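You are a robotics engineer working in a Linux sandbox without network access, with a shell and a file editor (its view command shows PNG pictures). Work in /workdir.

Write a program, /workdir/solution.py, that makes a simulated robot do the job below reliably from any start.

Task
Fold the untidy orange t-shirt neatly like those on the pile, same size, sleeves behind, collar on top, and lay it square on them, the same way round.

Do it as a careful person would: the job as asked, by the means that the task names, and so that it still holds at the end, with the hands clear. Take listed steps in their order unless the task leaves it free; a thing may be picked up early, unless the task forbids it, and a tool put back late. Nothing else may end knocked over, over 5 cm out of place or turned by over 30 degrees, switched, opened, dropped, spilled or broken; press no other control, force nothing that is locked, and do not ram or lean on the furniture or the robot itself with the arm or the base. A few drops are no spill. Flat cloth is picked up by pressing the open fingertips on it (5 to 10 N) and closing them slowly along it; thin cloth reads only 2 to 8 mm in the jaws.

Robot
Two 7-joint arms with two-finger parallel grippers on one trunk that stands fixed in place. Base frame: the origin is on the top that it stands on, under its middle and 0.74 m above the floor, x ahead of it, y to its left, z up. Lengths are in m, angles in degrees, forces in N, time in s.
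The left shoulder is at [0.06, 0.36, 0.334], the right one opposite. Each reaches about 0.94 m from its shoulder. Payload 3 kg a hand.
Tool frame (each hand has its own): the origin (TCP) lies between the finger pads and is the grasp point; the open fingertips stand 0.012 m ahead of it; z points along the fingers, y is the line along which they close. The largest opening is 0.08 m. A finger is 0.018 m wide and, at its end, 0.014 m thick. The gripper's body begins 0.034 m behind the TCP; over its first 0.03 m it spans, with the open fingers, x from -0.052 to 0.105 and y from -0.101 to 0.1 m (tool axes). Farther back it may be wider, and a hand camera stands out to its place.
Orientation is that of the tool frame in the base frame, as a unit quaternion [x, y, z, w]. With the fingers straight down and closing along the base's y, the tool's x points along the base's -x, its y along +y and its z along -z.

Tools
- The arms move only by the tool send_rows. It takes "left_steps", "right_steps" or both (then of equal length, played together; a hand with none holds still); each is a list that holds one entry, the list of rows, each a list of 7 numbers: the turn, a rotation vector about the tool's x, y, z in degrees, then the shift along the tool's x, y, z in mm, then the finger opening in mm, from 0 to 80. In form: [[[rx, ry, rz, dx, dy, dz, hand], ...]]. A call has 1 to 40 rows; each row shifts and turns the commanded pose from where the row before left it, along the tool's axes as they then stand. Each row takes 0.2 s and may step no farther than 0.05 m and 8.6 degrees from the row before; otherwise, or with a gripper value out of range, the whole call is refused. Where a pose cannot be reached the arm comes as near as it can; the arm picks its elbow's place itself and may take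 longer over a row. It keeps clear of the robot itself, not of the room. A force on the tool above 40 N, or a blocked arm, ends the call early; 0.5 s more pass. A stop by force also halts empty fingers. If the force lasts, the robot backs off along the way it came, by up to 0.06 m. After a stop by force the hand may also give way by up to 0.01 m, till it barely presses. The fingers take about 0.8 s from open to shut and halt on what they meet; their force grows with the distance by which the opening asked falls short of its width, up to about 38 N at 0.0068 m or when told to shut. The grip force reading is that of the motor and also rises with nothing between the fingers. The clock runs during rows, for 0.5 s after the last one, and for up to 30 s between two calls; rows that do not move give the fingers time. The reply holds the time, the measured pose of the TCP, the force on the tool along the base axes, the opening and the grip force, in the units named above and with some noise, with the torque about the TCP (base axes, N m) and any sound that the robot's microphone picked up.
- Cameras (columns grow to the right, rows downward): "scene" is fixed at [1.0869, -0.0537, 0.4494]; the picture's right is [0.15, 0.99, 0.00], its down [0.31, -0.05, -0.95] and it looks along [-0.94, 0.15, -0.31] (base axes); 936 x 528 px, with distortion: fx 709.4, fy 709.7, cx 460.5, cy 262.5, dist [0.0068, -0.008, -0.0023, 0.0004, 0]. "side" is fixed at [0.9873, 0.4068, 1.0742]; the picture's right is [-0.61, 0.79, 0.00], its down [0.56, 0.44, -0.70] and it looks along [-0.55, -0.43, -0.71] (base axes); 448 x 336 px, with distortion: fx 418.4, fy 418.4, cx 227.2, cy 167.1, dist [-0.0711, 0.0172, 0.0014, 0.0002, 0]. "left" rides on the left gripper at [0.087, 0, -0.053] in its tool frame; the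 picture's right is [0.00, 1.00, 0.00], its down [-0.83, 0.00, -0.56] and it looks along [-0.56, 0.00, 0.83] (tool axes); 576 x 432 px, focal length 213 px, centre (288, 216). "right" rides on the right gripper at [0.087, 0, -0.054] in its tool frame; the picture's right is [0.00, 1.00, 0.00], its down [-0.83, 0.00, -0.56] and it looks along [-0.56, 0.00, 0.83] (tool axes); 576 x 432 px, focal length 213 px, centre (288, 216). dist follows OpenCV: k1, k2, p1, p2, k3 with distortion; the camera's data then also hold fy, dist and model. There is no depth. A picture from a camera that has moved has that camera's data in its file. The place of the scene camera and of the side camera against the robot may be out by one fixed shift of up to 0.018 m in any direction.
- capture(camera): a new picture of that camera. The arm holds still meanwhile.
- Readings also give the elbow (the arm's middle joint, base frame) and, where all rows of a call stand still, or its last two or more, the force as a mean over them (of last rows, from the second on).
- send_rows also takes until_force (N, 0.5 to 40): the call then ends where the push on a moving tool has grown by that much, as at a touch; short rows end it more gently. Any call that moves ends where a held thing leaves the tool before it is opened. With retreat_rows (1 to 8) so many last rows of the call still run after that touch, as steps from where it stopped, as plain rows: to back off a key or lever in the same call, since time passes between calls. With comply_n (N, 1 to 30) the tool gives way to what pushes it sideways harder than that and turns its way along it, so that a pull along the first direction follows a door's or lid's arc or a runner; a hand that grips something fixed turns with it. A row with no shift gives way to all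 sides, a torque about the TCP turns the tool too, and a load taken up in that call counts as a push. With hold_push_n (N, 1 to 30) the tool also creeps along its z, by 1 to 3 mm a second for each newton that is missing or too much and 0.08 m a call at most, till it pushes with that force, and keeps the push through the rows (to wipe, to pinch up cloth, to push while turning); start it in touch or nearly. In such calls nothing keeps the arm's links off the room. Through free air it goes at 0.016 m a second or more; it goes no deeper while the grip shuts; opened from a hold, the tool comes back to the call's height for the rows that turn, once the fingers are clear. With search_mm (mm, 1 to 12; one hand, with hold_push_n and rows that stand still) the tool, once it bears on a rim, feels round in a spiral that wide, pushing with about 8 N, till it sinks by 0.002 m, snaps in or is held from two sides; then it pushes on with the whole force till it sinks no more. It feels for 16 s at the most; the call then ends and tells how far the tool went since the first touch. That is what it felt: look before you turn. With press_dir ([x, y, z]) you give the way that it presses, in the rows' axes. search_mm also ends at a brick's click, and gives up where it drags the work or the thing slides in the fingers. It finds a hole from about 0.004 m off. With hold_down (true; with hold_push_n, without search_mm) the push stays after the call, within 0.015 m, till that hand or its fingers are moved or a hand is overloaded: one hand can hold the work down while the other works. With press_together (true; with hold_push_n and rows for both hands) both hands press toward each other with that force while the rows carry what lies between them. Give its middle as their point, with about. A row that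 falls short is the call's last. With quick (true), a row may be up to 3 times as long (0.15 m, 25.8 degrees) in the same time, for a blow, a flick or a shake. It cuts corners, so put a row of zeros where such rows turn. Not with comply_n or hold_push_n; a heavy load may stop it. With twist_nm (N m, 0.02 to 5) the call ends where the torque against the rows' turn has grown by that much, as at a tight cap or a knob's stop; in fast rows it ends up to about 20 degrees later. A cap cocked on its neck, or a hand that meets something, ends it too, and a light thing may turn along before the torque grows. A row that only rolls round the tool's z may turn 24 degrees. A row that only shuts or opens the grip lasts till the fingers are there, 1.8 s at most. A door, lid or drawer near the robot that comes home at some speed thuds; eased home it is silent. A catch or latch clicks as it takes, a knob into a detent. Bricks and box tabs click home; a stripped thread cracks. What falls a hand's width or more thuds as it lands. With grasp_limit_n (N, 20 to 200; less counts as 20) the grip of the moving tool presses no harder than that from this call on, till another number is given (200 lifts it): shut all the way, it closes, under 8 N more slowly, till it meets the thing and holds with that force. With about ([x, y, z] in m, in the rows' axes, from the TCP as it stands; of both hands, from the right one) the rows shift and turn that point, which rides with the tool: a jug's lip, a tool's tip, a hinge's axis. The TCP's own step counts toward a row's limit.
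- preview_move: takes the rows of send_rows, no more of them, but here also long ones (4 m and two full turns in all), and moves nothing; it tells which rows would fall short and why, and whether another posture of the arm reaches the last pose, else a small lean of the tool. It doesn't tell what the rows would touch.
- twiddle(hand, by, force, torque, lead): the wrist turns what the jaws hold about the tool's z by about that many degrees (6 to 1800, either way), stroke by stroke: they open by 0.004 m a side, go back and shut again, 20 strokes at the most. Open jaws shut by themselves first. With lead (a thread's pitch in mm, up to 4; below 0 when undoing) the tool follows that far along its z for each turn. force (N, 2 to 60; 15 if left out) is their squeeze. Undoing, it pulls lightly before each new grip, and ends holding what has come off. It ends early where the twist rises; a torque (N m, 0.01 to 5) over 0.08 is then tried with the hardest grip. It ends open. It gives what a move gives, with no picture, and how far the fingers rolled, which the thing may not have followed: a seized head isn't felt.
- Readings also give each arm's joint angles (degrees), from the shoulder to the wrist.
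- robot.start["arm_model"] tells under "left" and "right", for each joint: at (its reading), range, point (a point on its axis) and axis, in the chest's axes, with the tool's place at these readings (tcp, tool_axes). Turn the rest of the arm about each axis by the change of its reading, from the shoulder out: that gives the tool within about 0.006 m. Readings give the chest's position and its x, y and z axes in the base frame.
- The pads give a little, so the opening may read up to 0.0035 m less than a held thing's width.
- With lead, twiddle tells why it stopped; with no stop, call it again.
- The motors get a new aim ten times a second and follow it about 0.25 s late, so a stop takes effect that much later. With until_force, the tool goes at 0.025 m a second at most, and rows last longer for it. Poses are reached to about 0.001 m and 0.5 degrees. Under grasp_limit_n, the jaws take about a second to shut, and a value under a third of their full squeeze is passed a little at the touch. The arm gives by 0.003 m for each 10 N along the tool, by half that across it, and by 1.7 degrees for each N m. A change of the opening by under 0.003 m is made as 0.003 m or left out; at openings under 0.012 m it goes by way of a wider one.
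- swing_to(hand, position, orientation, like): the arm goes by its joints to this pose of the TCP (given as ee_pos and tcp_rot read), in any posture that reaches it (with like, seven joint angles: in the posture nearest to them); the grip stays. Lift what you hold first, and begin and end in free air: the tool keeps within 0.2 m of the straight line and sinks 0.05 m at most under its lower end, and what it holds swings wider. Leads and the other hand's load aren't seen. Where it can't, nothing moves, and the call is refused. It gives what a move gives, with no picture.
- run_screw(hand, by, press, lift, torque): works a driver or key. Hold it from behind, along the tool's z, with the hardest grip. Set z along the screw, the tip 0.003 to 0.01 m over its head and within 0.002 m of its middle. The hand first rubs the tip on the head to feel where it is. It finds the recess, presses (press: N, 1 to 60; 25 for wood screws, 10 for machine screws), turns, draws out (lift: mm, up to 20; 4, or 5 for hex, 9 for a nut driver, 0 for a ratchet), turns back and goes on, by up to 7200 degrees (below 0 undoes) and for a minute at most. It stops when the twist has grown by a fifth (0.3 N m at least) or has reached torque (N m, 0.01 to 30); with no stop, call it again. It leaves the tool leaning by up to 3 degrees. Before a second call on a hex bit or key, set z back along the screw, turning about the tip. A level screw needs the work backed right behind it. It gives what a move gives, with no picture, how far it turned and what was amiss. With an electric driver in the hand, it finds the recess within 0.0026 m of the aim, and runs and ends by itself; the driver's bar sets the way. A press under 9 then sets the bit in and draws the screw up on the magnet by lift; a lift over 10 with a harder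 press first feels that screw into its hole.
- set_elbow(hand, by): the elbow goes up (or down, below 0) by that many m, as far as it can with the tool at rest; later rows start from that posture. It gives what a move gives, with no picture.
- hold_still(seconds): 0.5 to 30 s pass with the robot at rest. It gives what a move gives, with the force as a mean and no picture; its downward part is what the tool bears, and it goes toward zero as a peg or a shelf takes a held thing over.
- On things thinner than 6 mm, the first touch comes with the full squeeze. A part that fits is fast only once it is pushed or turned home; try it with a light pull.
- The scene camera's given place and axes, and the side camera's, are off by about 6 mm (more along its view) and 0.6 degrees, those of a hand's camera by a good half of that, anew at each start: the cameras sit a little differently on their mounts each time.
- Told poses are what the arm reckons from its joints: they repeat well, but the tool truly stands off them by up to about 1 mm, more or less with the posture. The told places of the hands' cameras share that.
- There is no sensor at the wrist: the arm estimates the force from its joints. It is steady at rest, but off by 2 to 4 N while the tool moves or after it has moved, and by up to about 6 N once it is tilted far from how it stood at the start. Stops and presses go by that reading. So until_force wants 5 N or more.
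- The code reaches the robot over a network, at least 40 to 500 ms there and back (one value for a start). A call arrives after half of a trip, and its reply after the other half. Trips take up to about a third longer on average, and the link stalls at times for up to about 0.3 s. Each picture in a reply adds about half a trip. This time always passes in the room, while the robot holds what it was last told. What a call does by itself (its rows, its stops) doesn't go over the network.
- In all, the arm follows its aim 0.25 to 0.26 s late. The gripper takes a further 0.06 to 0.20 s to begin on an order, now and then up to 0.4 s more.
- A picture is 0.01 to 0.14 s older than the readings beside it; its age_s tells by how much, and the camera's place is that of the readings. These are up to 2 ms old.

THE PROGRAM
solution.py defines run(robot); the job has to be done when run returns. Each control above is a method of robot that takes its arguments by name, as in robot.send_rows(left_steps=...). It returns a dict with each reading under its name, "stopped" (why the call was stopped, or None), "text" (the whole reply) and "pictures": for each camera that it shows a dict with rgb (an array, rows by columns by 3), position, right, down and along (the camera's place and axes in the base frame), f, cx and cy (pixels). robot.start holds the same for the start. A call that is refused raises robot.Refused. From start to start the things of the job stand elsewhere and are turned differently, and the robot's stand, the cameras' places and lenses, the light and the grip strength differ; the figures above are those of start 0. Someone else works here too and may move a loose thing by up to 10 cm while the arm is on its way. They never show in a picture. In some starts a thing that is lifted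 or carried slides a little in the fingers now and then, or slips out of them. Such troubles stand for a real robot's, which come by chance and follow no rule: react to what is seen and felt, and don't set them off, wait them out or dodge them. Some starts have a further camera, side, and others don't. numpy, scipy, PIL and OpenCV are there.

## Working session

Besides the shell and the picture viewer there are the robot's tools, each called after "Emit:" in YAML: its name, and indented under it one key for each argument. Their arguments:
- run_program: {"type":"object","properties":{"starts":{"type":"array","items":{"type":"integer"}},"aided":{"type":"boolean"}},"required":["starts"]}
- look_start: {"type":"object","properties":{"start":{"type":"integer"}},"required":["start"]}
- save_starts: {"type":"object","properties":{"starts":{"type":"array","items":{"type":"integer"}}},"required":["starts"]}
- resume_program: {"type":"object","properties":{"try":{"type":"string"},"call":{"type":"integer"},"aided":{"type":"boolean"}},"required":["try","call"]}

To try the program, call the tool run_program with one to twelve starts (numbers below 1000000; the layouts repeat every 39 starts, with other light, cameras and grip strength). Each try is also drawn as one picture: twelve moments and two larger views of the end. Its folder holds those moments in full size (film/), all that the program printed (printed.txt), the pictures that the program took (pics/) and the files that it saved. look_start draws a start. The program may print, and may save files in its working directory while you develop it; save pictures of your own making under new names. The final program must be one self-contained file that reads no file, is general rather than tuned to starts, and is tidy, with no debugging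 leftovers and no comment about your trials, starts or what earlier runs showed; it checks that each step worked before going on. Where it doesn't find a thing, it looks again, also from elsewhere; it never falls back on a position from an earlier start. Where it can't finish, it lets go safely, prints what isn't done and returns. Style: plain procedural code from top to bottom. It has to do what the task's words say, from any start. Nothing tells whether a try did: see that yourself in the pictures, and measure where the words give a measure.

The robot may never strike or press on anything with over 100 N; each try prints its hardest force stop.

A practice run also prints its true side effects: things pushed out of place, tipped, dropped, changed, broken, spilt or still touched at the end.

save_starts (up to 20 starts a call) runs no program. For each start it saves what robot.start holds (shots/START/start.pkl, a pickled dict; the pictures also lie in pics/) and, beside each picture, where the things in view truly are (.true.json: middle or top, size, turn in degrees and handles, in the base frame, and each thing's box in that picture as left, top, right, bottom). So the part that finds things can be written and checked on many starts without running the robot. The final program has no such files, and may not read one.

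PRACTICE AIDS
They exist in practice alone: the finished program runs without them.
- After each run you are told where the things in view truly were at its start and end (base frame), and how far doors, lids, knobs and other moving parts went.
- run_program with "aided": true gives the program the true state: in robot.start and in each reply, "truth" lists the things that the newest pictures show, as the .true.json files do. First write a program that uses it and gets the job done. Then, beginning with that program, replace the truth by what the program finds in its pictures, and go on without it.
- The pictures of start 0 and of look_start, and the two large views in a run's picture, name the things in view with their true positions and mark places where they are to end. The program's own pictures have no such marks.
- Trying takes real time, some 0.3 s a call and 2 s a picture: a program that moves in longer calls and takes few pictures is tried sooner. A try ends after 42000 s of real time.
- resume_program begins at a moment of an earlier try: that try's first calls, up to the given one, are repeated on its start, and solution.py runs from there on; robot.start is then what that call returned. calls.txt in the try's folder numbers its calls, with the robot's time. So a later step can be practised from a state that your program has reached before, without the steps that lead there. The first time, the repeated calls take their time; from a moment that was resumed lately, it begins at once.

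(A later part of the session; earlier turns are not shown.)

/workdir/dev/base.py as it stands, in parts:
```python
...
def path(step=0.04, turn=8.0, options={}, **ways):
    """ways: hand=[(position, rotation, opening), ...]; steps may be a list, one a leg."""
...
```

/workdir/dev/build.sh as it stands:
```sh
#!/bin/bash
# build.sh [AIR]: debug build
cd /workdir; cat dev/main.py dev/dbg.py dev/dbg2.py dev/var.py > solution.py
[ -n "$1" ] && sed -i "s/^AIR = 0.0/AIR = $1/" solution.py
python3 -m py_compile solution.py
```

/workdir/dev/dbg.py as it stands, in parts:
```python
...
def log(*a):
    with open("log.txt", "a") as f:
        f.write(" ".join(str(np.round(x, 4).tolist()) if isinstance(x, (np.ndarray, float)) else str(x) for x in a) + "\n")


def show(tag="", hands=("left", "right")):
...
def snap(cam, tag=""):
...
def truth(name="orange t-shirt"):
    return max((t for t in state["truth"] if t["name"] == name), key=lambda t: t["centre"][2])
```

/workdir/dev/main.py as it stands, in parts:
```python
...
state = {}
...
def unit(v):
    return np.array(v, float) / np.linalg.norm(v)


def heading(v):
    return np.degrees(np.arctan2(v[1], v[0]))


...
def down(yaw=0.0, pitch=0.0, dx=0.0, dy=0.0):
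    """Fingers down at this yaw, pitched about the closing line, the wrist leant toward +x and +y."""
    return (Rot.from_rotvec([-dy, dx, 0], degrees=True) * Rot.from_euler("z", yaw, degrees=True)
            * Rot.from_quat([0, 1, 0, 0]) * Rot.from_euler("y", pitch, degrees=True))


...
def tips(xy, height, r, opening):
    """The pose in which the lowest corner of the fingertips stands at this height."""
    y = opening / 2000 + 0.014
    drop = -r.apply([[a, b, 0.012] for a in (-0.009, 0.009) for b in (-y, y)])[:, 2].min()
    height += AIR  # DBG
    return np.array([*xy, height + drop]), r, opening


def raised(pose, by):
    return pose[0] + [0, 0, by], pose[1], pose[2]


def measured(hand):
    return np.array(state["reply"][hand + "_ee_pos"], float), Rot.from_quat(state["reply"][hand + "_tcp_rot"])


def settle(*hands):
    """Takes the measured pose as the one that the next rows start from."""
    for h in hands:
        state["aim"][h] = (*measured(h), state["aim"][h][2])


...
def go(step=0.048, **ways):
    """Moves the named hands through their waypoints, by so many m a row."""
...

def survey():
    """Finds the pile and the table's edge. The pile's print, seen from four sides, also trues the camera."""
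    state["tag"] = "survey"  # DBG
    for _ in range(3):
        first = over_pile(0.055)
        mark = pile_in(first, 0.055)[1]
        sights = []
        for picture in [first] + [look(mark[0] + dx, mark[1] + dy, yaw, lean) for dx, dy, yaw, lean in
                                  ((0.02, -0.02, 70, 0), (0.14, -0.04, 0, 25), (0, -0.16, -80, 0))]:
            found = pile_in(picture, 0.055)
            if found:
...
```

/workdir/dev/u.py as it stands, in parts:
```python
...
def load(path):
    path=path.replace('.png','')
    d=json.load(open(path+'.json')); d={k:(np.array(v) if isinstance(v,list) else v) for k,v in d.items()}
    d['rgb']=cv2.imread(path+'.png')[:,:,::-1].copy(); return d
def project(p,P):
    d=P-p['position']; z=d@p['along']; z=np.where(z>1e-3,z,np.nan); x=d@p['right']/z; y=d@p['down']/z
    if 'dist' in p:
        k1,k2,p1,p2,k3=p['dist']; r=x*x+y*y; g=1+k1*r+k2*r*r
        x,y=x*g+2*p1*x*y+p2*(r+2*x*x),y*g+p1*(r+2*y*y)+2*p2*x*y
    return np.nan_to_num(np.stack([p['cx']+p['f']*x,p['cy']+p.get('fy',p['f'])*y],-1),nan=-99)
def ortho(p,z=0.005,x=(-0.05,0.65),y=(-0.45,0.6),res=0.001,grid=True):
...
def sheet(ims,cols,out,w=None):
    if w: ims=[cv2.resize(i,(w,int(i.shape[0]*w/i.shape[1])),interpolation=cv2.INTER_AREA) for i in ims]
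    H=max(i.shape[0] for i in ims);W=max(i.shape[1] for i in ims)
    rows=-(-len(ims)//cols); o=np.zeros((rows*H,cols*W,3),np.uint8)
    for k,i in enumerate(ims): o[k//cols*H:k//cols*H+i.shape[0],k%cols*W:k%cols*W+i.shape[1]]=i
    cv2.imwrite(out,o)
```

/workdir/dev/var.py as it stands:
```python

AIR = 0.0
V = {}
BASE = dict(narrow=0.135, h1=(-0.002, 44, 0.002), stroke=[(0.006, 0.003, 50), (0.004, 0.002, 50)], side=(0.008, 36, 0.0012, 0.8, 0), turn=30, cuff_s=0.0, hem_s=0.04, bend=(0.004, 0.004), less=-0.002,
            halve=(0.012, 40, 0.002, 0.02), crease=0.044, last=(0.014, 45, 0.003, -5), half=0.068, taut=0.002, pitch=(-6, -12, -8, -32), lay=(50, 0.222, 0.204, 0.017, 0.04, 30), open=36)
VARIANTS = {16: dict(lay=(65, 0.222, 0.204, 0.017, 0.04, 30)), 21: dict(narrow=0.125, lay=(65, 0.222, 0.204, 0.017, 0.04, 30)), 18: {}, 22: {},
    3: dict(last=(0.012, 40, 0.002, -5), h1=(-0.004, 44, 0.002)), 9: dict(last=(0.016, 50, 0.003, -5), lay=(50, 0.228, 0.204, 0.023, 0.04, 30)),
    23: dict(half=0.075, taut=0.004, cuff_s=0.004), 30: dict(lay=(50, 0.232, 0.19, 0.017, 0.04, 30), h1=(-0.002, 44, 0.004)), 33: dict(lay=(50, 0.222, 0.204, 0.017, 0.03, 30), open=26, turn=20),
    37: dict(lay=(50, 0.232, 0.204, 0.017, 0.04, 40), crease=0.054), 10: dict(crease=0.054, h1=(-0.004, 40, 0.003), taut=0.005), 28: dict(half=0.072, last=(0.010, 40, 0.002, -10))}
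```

```bash
cd /workdir; cp -r runs/016_* keep/; cp solution.py keep/sol_016.py; for k in 3 16 18 9 10 21 22 23 28 30 33 37; do echo == $k; grep -E '^(hem|preview|PINCH)' runs/016_start$k/log.txt | cut -c1-150 | head -5;  grep -A2 -E -m3 '^# (down|shut|laid)' runs/016_start$k/log.txt | grep -E '^    [rl]' | cut -c1-130; done; python3 dev/s.py 016 - 's07_flat' 4 480 0.0 0.6 -0.35 0.3 0.005
```

```text
== 3
hem error u,n [[-0.1, -4.1], [0.5, 0.4]]
preview left hand would fall short: row 8 (row 8: the arm would meet the robot's body; short by 0.003 m and 0.0 degrees; no clear posture reaches the 
    r [0.2371, -0.0439, 0.0164] e [0.8, 0.8, 2.4] F [0.5, -1.5, 9.3] w 0.0441 0.1 [54, 20, 2, 159, -21, 2, -25]
    l [0.1834, 0.2439, 0.0166] e [-0.2, 0.3, -0.2] F [2.3, -0.6, -0.8] w 0.0399 0.1 [19, 14, 21, 170, -27, 34, 10]
    r [0.2365, -0.0427, 0.0165] e [0.2, 2.0, 2.4] F [2.2, -0.4, 5.5] w 0.0066 6.9 [54, 20, 2, 159, -21, 2, -25]
    l [0.1833, 0.2439, 0.0166] e [-0.3, 0.3, -0.2] F [2.3, -0.9, -0.6] w 0.0028 28.5 [19, 14, 21, 170, -27, 34, 10]
    l [0.1441, 0.147, 0.0245] e [-0.9, 0.5, 0.5] F [2.2, -0.7, 0.0] w 0.0028 27.8 [31, 11, 31, 170, 19, 20, -47]
    r [0.1454, -0.1467, 0.0241] e [0.4, -0.2, 0.1] F [3.6, -0.2, 1.8] w 0.0035 28.0 [37, 11, 26, 170, 23, 21, -50]
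== 16
hem error u,n [[-4.3, 2.6], [-4.8, 1.8]]
PINCH FAILED
    r [0.2208, 0.0081, 0.0161] e [0.3, -0.0, 2.1] F [-2.2, -2.7, 6.4] w 0.0439 0.0 [59, 22, 4, 152, -15, 6, -9]
    l [0.2378, 0.301, 0.0171] e [0.7, 0.3, 0.3] F [1.7, 2.8, 3.0] w 0.04 0.1 [-2, 16, 27, 167, -55, 42, 9]
    r [0.2216, 0.0086, 0.0159] e [1.1, 0.5, 1.9] F [-0.1, 0.2, 6.8] w 0.0034 38.5 [59, 22, 4, 152, -15, 6, -9]
    l [0.2378, 0.301, 0.0172] e [0.7, 0.3, 0.4] F [1.5, 2.4, 3.2] w 0.003 38.8 [-2, 16, 27, 167, -55, 42, 9]
    l [0.1357, 0.1466, 0.0244] e [0.7, 0.1, 0.4] F [1.7, 0.4, 0.5] w 0.003 38.6 [21, 12, 40, 171, 13, 19, -41]
    r [0.1344, -0.1463, 0.0232] e [-0.6, 0.2, -0.8] F [-1.0, -0.8, -2.6] w 0.0033 39.5 [44, 10, 23, 170, 29, 21, -52]
== 18
hem error u,n [[0.1, -4.4], [0.4, -1.3]]
preview right hand would fall short: row 8 (row 8: the arm would meet the robot's body; short by 0.003 m and 0.0 degrees; no clear posture reaches the
    r [0.2966, -0.1612, 0.0163] e [0.5, -0.6, 2.3] F [-0.4, -2.2, 9.2] w 0.0439 0.0 [40, 17, -4, 168, -16, -5, -59]
    l [0.1954, 0.1144, 0.0133] e [0.5, 0.0, -1.0] F [-1.1, -0.5, 1.6] w 0.04 0.1 [58, 16, -6, 169, -32, -2, 23]
    r [0.297, -0.1604, 0.0165] e [0.9, 0.2, 2.4] F [1.2, -0.4, 8.2] w 0.0077 7.0 [42, 17, -5, 168, -15, -5, -59]
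    l [0.1955, 0.1142, 0.0135] e [0.6, -0.2, -0.8] F [-1.1, -0.8, 1.7] w 0.003 38.0 [58, 16, -6, 169, -32, -2, 23]
    l [0.1802, 0.1425, 0.0236] e [-0.8, 0.5, -0.4] F [1.3, -1.5, 1.1] w 0.0029 37.8 [28, 13, 27, 167, 11, 23, -60]
    r [0.1082, -0.1434, 0.0235] e [-0.8, -1.4, -0.5] F [0.9, 1.0, 0.5] w 0.0032 36.4 [33, 12, 37, 172, 26, 18, -31]
== 9
hem error u,n [[0.7, -1.9], [0.6, 2.1]]
    r [0.2452, -0.0734, 0.0163] e [0.0, 0.2, 2.3] F [-1.5, -1.1, 9.9] w 0.0439 0.0 [54, 18, -1, 162, -16, -1, -48]
    l [0.1158, 0.1889, 0.0176] e [0.6, -0.1, 0.9] F [-1.1, 0.6, 0.1] w 0.04 0.0 [35, 14, 29, 170, -20, 30, 13]
    r [0.2461, -0.0723, 0.0164] e [0.9, 1.3, 2.1] F [0.5, 0.1, 9.3] w 0.0061 6.5 [53, 18, 0, 162, -16, -1, -48]
    l [0.1158, 0.1889, 0.0176] e [0.6, -0.1, 0.9] F [-1.0, 0.4, 0.2] w 0.0028 35.9 [35, 14, 29, 170, -20, 30, 13]
    l [0.1445, 0.1466, 0.0247] e [-0.5, 0.1, 0.7] F [0.8, -0.4, 0.5] w 0.0028 36.3 [30, 11, 31, 170, 20, 20, -47]
    r [0.1453, -0.1459, 0.0255] e [0.3, 0.6, 1.5] F [2.2, 0.4, 8.6] w 0.0058 4.9 [40, 10, 24, 170, 24, 21, -50]
== 10
hem error u,n [[2.7, -5.4], [3.0, 2.4]]
    r [0.3122, -0.0636, 0.0169] e [0.5, -0.0, 1.9] F [-2.9, 1.1, 5.6] w 0.0399 0.1 [45, 21, 2, 155, -13, 4, -38]
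    l [0.2803, 0.228, 0.0156] e [-0.2, 0.2, 0.2] F [-1.8, -1.6, 0.9] w 0.0399 0.1 [18, 14, 5, 168, -48, 12, 8]
    r [0.3122, -0.063, 0.017] e [0.5, 0.6, 2.0] F [0.6, 1.6, 4.1] w 0.0043 21.7 [45, 21, 2, 155, -13, 4, -38]
    l [0.2803, 0.2279, 0.0156] e [-0.2, 0.1, 0.2] F [-1.6, -1.7, 1.3] w 0.0029 22.2 [18, 14, 5, 168, -48, 12, 8]
    l [0.1436, 0.1469, 0.0244] e [-1.4, 0.4, 0.4] F [-1.0, 1.1, 0.3] w 0.0029 22.1 [32, 11, 30, 170, 21, 21, -48]
    r [0.1456, -0.1464, 0.0249] e [0.6, 0.1, 0.9] F [1.7, 1.8, 1.9] w 0.0039 22.0 [41, 10, 23, 170, 25, 21, -50]
== 21
hem error u,n [[0.7, -0.9], [1.0, -0.2]]
preview left hand would fall short: row 9, 10, 11 (row 9: the arm would meet the robot's body; short by 0.015 m and 0.0 degrees; no clear posture reac
preview left hand would fall short: row 9 (row 9: the arm would meet the robot's body; short by 0.007 m and 0.0 degrees; no clear posture reaches the 
    r [0.2268, -0.0178, 0.0167] e [0.5, 0.2, 2.7] F [-0.4, -1.0, 5.7] w 0.0438 0.0 [67, 20, -1, 156, 6, 3, -60]
    l [0.0867, 0.2315, 0.0167] e [-0.0, -0.1, 0.4] F [1.0, 0.7, 3.4] w 0.04 0.1 [28, 28, 38, 163, -30, 53, 22]
    r [0.2271, -0.0171, 0.0165] e [0.8, 0.9, 2.5] F [1.7, -0.9, 6.2] w 0.0067 6.9 [65, 20, 0, 156, 6, 3, -60]
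    l [0.0866, 0.2313, 0.0169] e [-0.1, -0.3, 0.6] F [1.2, 0.0, 2.3] w 0.003 23.8 [28, 28, 38, 163, -30, 53, 23]
    l [0.124, 0.1428, 0.0247] e [-1.0, -0.2, 0.7] F [-0.4, -0.7, -0.3] w 0.003 23.2 [21, 13, 43, 172, 14, 18, -40]
    r [0.1252, -0.1427, 0.0246] e [0.2, 0.3, 0.6] F [-0.8, 0.3, 3.8] w 0.0062 5.4 [61, 10, 11, 170, 39, 22, -57]
== 22
hem error u,n [[-1.1, -2.6], [-1.2, -0.9]]
    r [0.2706, -0.1164, 0.0163] e [0.1, 0.5, 2.3] F [-3.1, 0.4, 8.7] w 0.0439 0.1 [47, 18, -3, 165, -20, -3, -49]
    l [0.1572, 0.1527, 0.0153] e [-0.1, -0.7, -0.8] F [0.0, -0.4, 0.7] w 0.04 0.0 [38, 13, 19, 170, -21, 18, 14]
    r [0.271, -0.1156, 0.0164] e [0.5, 1.3, 2.4] F [-0.8, 4.0, 10.1] w 0.0046 35.9 [47, 18, -3, 165, -20, -3, -49]
    l [0.1572, 0.1527, 0.0153] e [-0.1, -0.7, -0.8] F [0.3, -0.7, 0.6] w 0.0029 36.5 [38, 13, 19, 170, -21, 18, 14]
    l [0.1564, 0.1459, 0.0235] e [-0.5, -0.1, -0.5] F [1.1, -0.5, 0.5] w 0.0029 36.1 [39, 11, 22, 169, 22, 22, -55]
    r [0.133, -0.1447, 0.0244] e [-0.1, 1.3, 0.4] F [0.9, 1.7, 2.2] w 0.0042 36.0 [28, 12, 36, 171, 19, 19, -40]
== 23
hem error u,n [[1.4, -2.7], [1.8, -0.8]]
    r [0.2448, -0.0709, 0.0165] e [-0.6, 0.4, 2.5] F [0.6, -1.1, 7.9] w 0.0439 0.2 [51, 19, -1, 161, -29, 0, 3]
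    l [0.3201, 0.212, 0.014] e [0.4, -0.1, 0.2] F [-1.8, -1.0, 1.9] w 0.04 0.1 [32, 17, -5, 169, -11, -7, -46]
    r [0.2453, -0.0705, 0.0166] e [-0.1, 0.8, 2.6] F [0.9, -0.5, 7.8] w 0.0049 34.8 [51, 19, 0, 161, -29, 0, 3]
    l [0.3199, 0.2121, 0.0139] e [0.2, -0.0, 0.1] F [-1.7, -1.4, 1.6] w 0.0029 35.1 [32, 17, -5, 169, -11, -7, -46]
    l [0.1444, 0.1459, 0.0234] e [-0.6, -0.6, -0.6] F [0.2, -1.8, -1.6] w 0.0029 35.2 [29, 12, 32, 170, 18, 20, -46]
    r [0.144, -0.1461, 0.025] e [-1.0, 0.4, 1.0] F [0.9, -0.3, 2.4] w 0.0047 34.7 [28, 11, 33, 170, 18, 20, -46]
== 28
hem error u,n [[-0.8, -1.5], [-0.5, -1.3]]
    r [0.2285, -0.12, 0.0161] e [0.2, 0.6, 2.1] F [-0.4, 2.0, 9.2] w 0.0443 0.2 [59, 17, -11, 170, -26, -8, -15]
    l [0.2382, 0.1724, 0.0151] e [0.4, 0.1, -0.2] F [-1.2, -0.4, 0.5] w 0.04 0.1 [25, 14, 11, 167, -48, 12, 13]
    r [0.229, -0.1194, 0.0164] e [0.7, 1.2, 2.3] F [-0.3, 0.6, 9.3] w 0.005 26.9 [59, 17, -11, 170, -26, -8, -15]
    l [0.2382, 0.1724, 0.0151] e [0.4, 0.1, -0.2] F [-1.3, -0.6, 0.6] w 0.0029 27.1 [25, 14, 11, 167, -48, 12, 13]
    l [0.1575, 0.1459, 0.0249] e [0.6, -0.1, 0.9] F [1.4, -0.9, 0.1] w 0.0029 26.9 [27, 12, 31, 169, 15, 21, -51]
    r [0.1333, -0.1458, 0.0245] e [0.2, 0.2, 0.5] F [1.7, 2.2, 6.3] w 0.0047 27.0 [29, 11, 35, 171, 21, 19, -42]
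== 30
hem error u,n [[1.1, -3.0], [1.0, -0.4]]
    r [0.3105, -0.0165, 0.0171] e [0.3, 0.3, 1.1] F [-1.0, -0.3, 3.1] w 0.044 0.1 [45, 23, 6, 148, -16, 8, -33]
    l [0.2714, 0.273, 0.016] e [0.4, -0.6, -0.3] F [-1.3, -0.8, 0.0] w 0.0399 0.0 [10, 12, 10, 168, -46, 23, 4]
    r [0.3106, -0.0165, 0.0174] e [0.4, 0.3, 1.4] F [0.9, 1.6, 3.2] w 0.0053 9.9 [45, 23, 6, 148, -16, 8, -33]
    l [0.2712, 0.2729, 0.016] e [0.2, -0.7, -0.3] F [-0.9, -1.0, 0.5] w 0.0027 39.7 [10, 12, 10, 168, -46, 23, 5]
    l [0.1452, 0.1462, 0.024] e [0.2, -0.3, 0.0] F [0.6, -1.8, 0.8] w 0.0027 40.4 [34, 11, 29, 170, 21, 21, -48]
    r [0.1461, -0.1467, 0.0248] e [1.1, -0.2, 0.8] F [3.0, 0.4, 2.0] w 0.0049 9.4 [36, 11, 27, 170, 22, 21, -49]
== 33
hem error u,n [[-0.2, 0.1], [0.1, 1.5]]
    r [0.2943, -0.006, 0.0163] e [0.8, 0.8, 2.3] F [-2.9, 0.1, 8.7] w 0.0439 0.0 [45, 24, 7, 148, -20, 9, -27]
    l [0.2562, 0.2845, 0.0167] e [0.3, 0.7, 0.1] F [-0.5, -0.4, 1.6] w 0.0399 0.1 [8, 13, 14, 168, -46, 29, 5]
    r [0.2942, -0.0056, 0.0164] e [0.7, 1.2, 2.4] F [-0.6, 2.1, 9.7] w 0.0042 34.4 [45, 24, 7, 148, -20, 8, -27]
    l [0.2562, 0.2844, 0.0169] e [0.3, 0.6, 0.3] F [-0.5, -0.6, 1.7] w 0.0027 35.0 [8, 12, 14, 168, -46, 29, 5]
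    l [0.145, 0.1465, 0.024] e [0.0, -0.0, 0.0] F [2.1, -1.6, 0.4] w 0.0027 35.3 [31, 11, 31, 170, 18, 20, -46]
    r [0.145, -0.1461, 0.0248] e [0.0, 0.4, 0.8] F [0.2, -0.2, 4.2] w 0.004 34.8 [34, 11, 29, 170, 21, 21, -48]
== 37
hem error u,n [[-0.5, -0.5], [-0.8, 0.9]]
    r [0.3012, -0.0227, 0.0164] e [0.6, 0.6, 2.4] F [0.7, -1.1, 5.7] w 0.0438 0.1 [46, 23, 5, 150, -17, 8, -35]
    l [0.2409, 0.2633, 0.0168] e [0.5, -0.2, 0.2] F [0.2, -1.2, 0.7] w 0.04 0.1 [13, 12, 14, 169, -36, 28, 6]
    r [0.3014, -0.0223, 0.0164] e [0.8, 1.0, 2.4] F [1.5, 0.2, 6.3] w 0.0036 41.7 [46, 23, 5, 150, -17, 7, -35]
    l [0.2409, 0.2632, 0.0168] e [0.5, -0.3, 0.2] F [-1.3, -0.2, 0.9] w 0.0028 41.5 [13, 12, 14, 169, -36, 28, 6]
    l [0.1456, 0.1463, 0.0241] e [0.6, -0.2, 0.1] F [-0.1, -1.4, -1.0] w 0.0028 42.3 [34, 11, 28, 170, 20, 20, -48]
    r [0.1448, -0.1463, 0.0246] e [-0.2, 0.2, 0.6] F [2.6, -0.3, 1.5] w 0.0036 42.1 [38, 11, 26, 170, 24, 21, -50]
12
```

View /workdir/v/a.png

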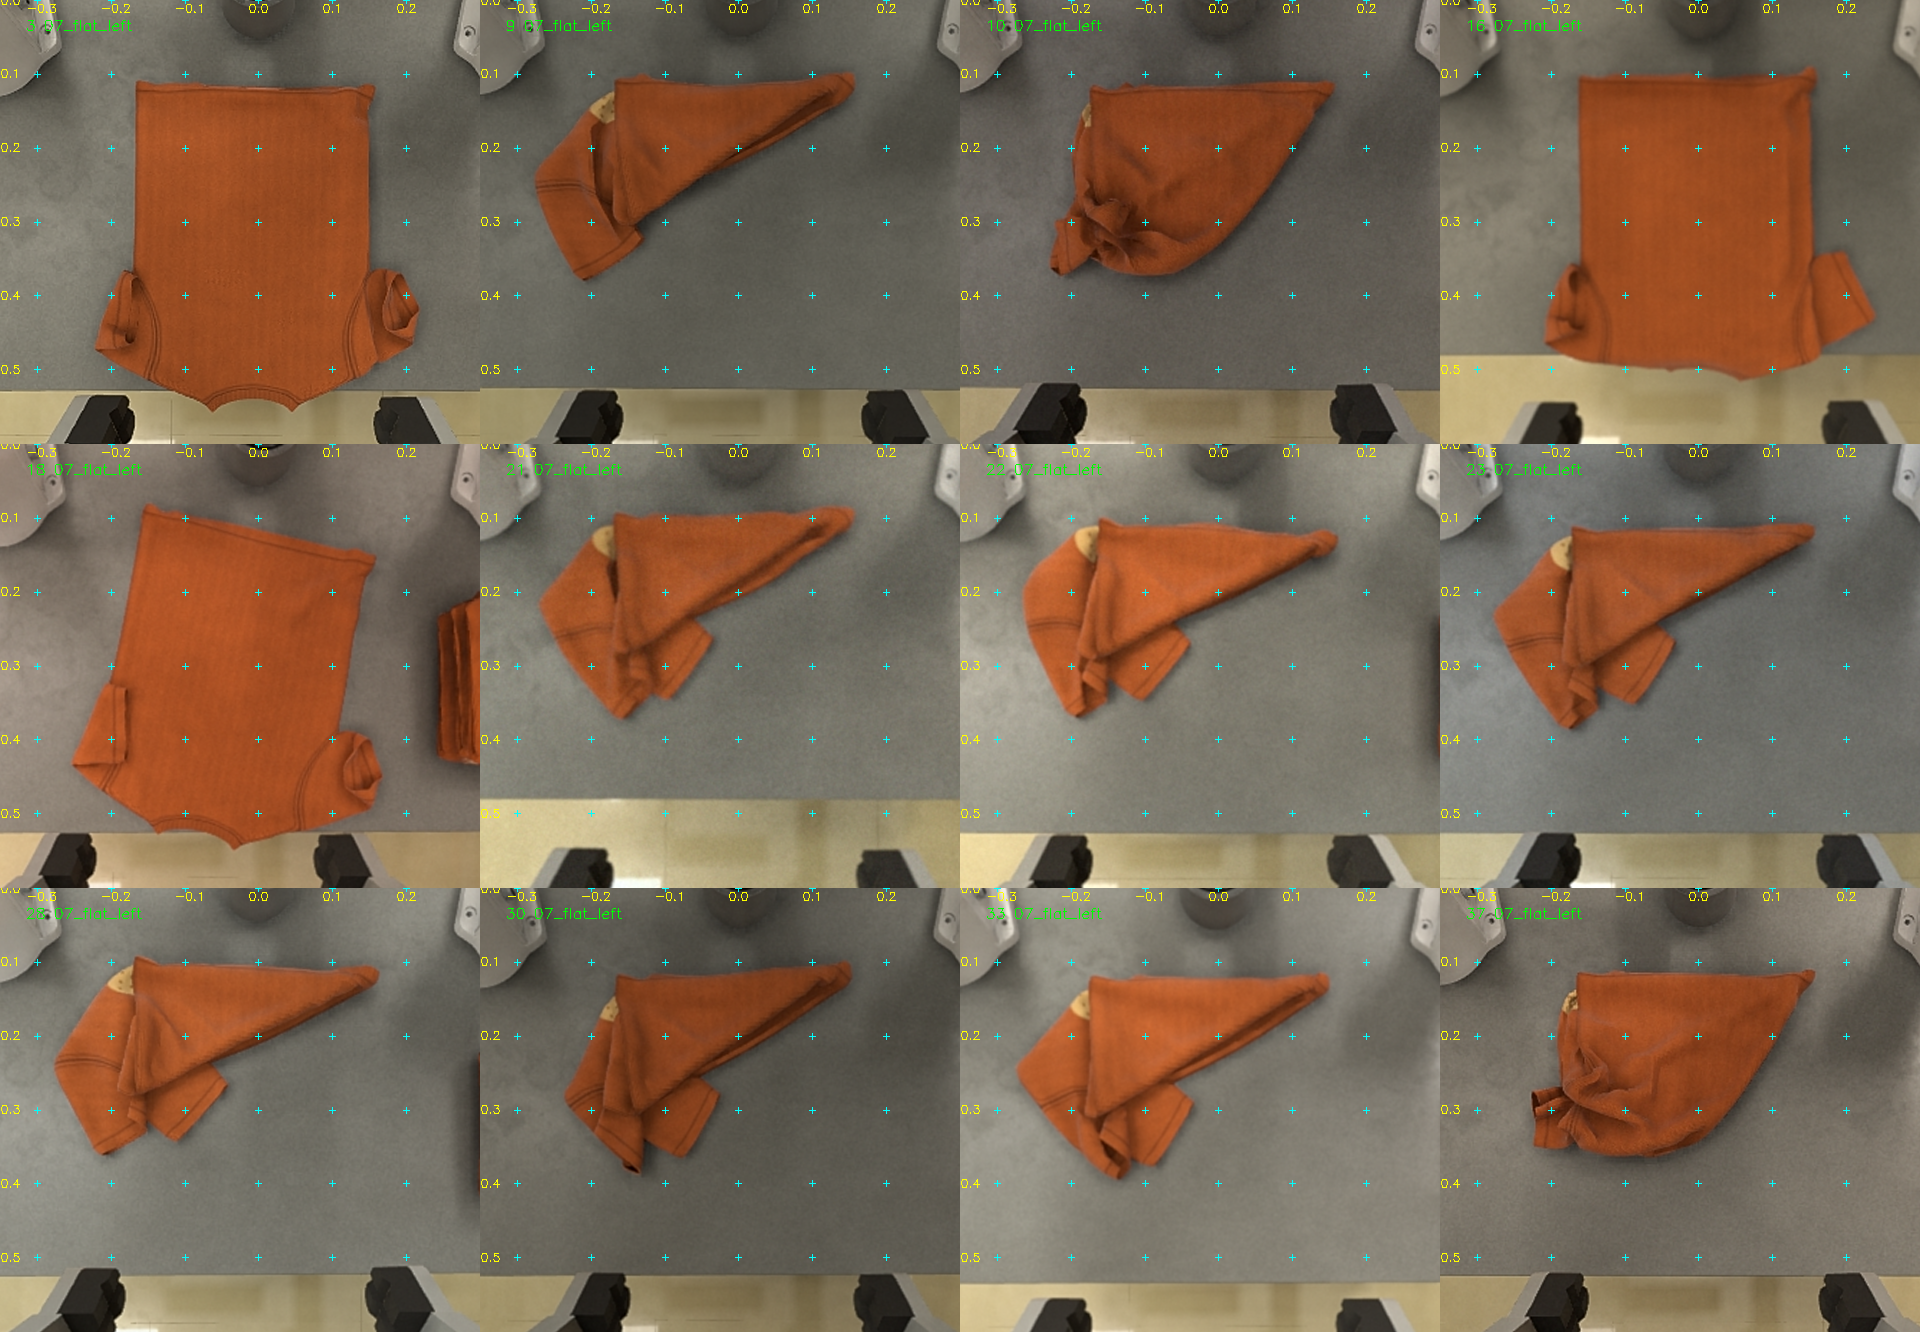

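```bash
cd /workdir; python3 - <<'E'
import sys; sys.path.insert(0,'dev')
from u import *
ims=[]
for k in (3,30):
    p=load(f'runs/016_start{k}/s05_untidy_left.png')
    t=[t for t in json.load(open(f'runs/016_start{k}/s05_untidy_left.json'))['truth'] if t['name']=='orange t-shirt'][0]
    c=np.array(t['own_corners'])
    x0,y0=c[0,0]-0.12,c[0,1]-0.14
    im=ortho(p,0.01,(x0,x0+0.32),(y0,y0+0.32),0.0004,False)
    for q in c[[0,2,3]]: cv2.drawMarker(im,(int((q[1]-y0)/0.0004),int((q[0]-x0)/0.0004)),(0,255,0),cv2.MARKER_CROSS,10,1)
    ims.append(im)
for k in (2,9):
    p=load(f'shots/{k}/pics/000_scene.png')
    d=json.load(open(glob.glob(f'/workdir/shots/{k}/pics/*scene.true.json')[0])); T=d if isinstance(d,list) else d.get('things',d)
    c=np.array([t for t in T if t['name']=='orange t-shirt'][0]['own_corners'])
    u=project(p,c[0]); s=5
    ims.append(cv2.warpAffine(p['rgb'][:,:,::-1],np.array([[s,0,400-s*u[0]],[0,s,300-s*u[1]]]),(800,600),flags=cv2.INTER_CUBIC))
sheet(ims,2,'v/a.png')
E
```

```text
(no output)
```

View /workdir/v/a.png

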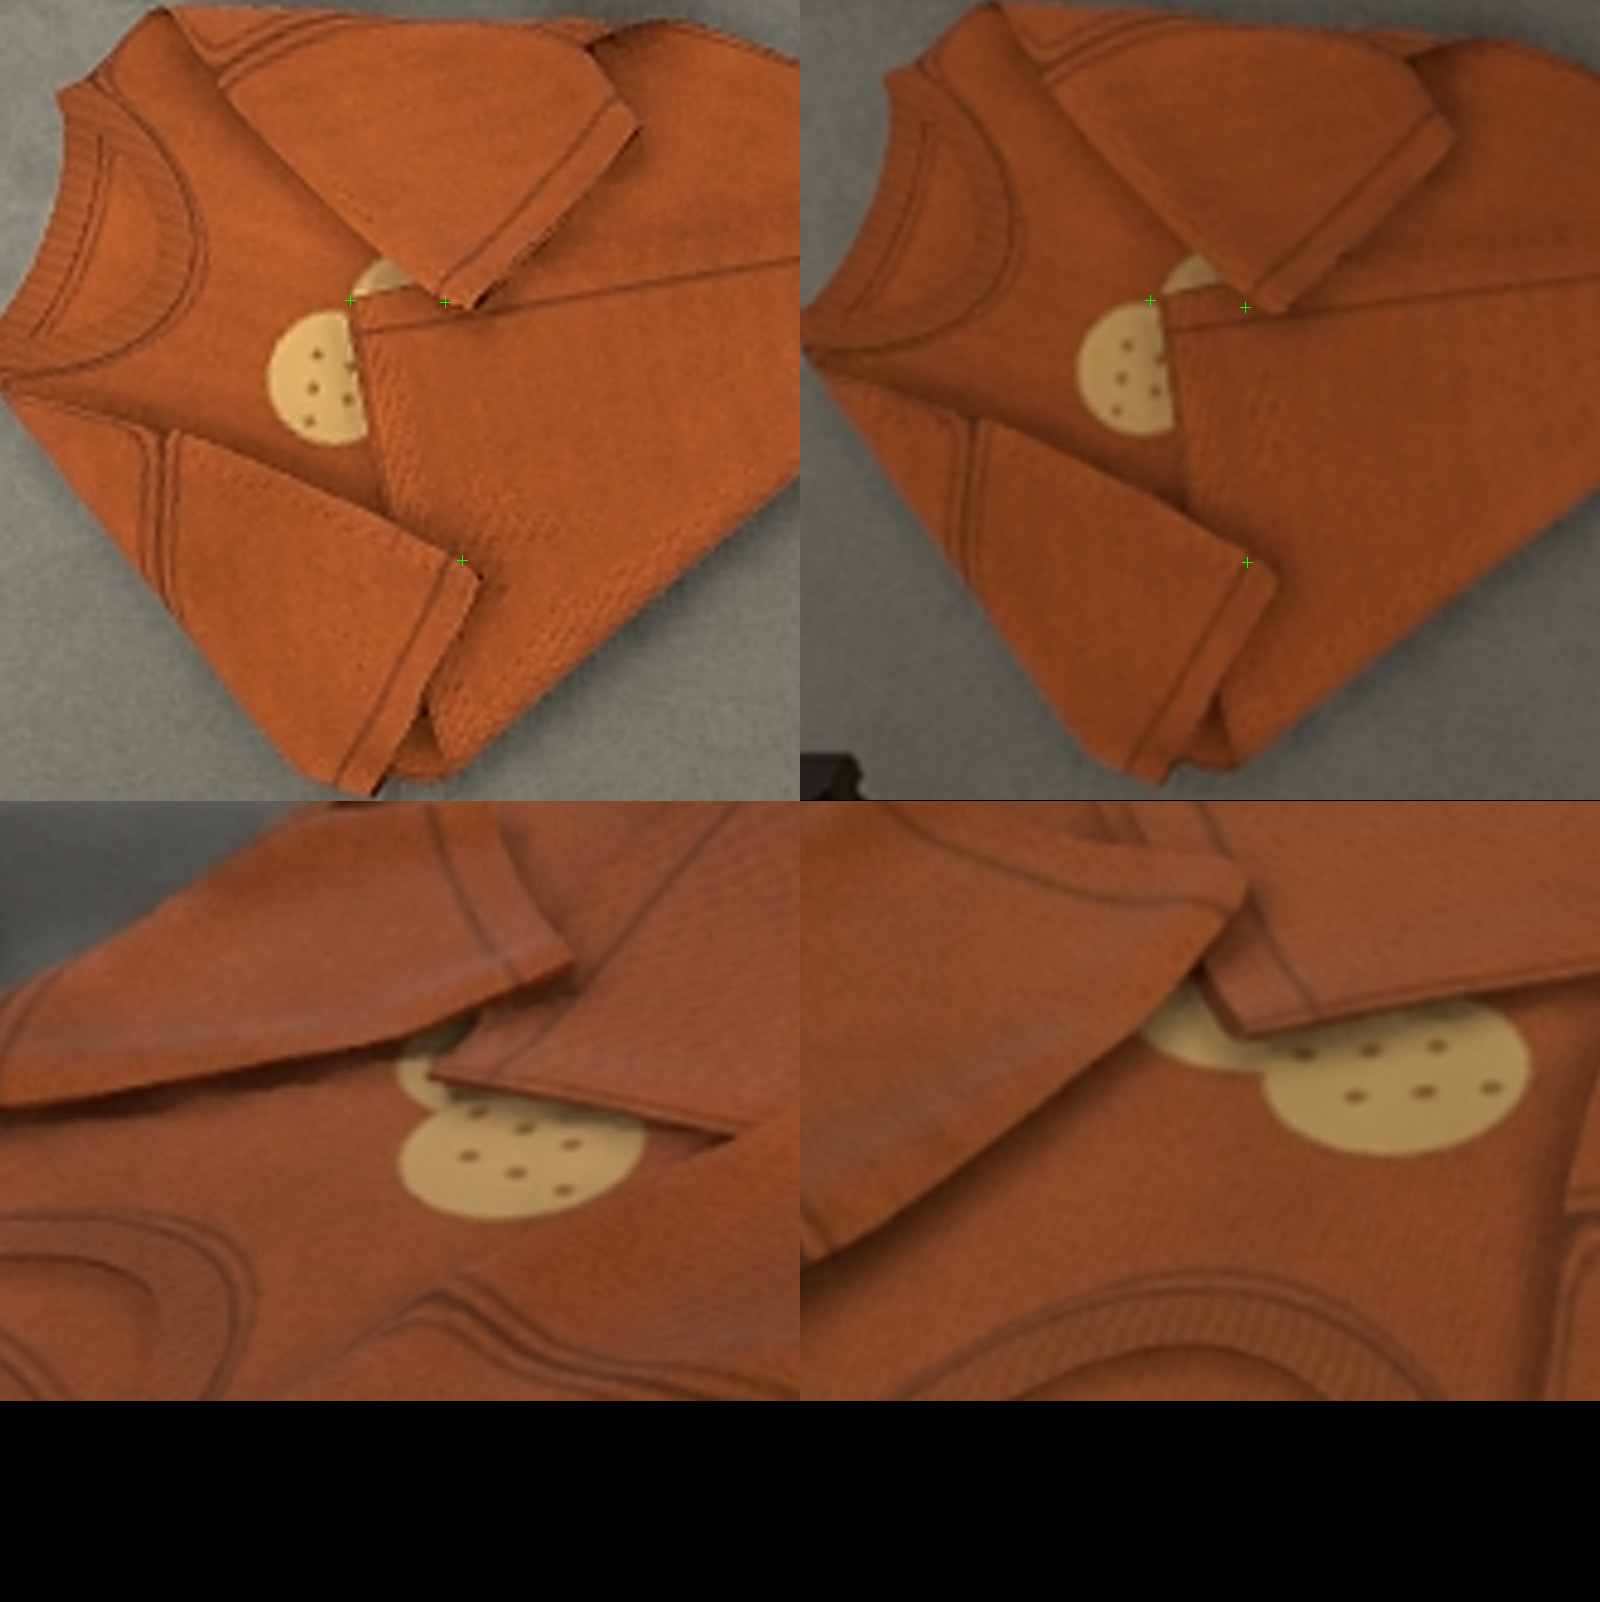

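```bash
cd /workdir; python3 - <<'E'
s=open('dev/main.py').read()
s=s.replace('''    try:
        survey()
''','''    try:
        if V.get("exp"): return globals()[V["exp"]]()  # DBG
        survey()
''')
open('dev/main.py','w').write(s)
E
cat >> dev/dbg2.py <<'E'


def h1test():
    kind, U, N, opening, height, sweep, tilt = V["t"]   # U, N: place where the jaws end up
    snap("scene", "before"); t0 = truth()
    c = np.array(t0["own_corners"])[:, :2]
    u = unit(c[1] - c[0]); n = np.array([u[1], -u[0]])
    ang = np.radians(kind)                     # 0: close along n (hem side), 90: along u (seam side)
    inward = np.cos(ang) * n + np.sin(ang) * u
    yaw = heading(n) + 90 + kind
    end = c[0] + U / 1000 * u + N / 1000 * n
    shift = sweep * opening / 2000 * inward
    r = down(yaw, 0, *(tilt * inward))
    g = tips(end - shift, height / 1000, r, opening)
    go(right=[([0.42, -0.20, 0.2], down(yaw * 0.7), opening), raised(g, 0.07), raised(g, 0.022)])
    settle("right")
    go(step=[0.009, 0.0025], right=[raised(g, 0.005), g])
    show("down", ["right"]); snap("right", "down")
    f = state["reply"]["right_ft_force"][2]
    shares = (0.2, 0.4, 0.6, 0.8, 1, 1.2, 1.2) if sweep else (1,)
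    go(right=[(g[0] + [*(shift * (q - 0.2 if sweep else 0)), 0], None, opening * max(0, 1 - q)) for q in shares])
    w0 = state["reply"]["right_width"]; snap("right", "shut")
    go(step=0.02, right=[([*(end + 0.02 * n), 0.06], None, 0)])
    w1 = state["reply"]["right_width"]; snap("right", "low"); snap("scene", "low")
    go(step=0.03, right=[([*(end + 0.06 * n + 0.04 * u), 0.15], None, 0)])
    w2 = state["reply"]["right_width"]; snap("right", "high"); snap("scene", "high"); t1 = truth()
    d = np.array(t1["own_corners"][0]) - measured("right")[0]
    log("result", V["t"], "F", f, "w", w0, w1, w2, "N", state["reply"]["right_grip_force"], "corner", np.round(1000 * np.array([d[:2] @ u, d[:2] @ n, d[2]])), "neck moved", round(1000 * np.linalg.norm(np.subtract(t1["neck"], t0["neck"]))),
        "sleeve z", t1["own_corners"][2][2], t1["own_corners"][3][2])
E
cat > dev/mk.py <<'E'
# mk.py: h1 variants -> var.py tail
import sys,ast
T=ast.literal_eval(sys.argv[1]); S=[0,1,3,4,10,11,12,14,15,30,33,34]
s=open('/workdir/dev/var.py').read().split('#EXP')[0]
open('/workdir/dev/var.py','w').write(s+'#EXP\nBASE["exp"]="h1test"\nVARIANTS=%r\n'%{k:dict(t=t) for k,t in zip(S,T)})
E
python3 dev/mk.py '[(0,15,14,34,2,0,0),(0,11,17,24,3,1,0),(0,11,17,24,6,1,0),(0,11,10,26,4,0,0),(90,16,14,28,3,1,0),(90,16,14,28,5,1,0),(90,16,14,28,7,1,0),(90,16,14,28,3,1,4),(90,10,14,28,3,0,0),(90,10,14,28,5,0,0),(90,10,14,28,7,0,0),(60,14,14,30,5,1,0)]'; dev/build.sh
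```

```text
(no output)
```

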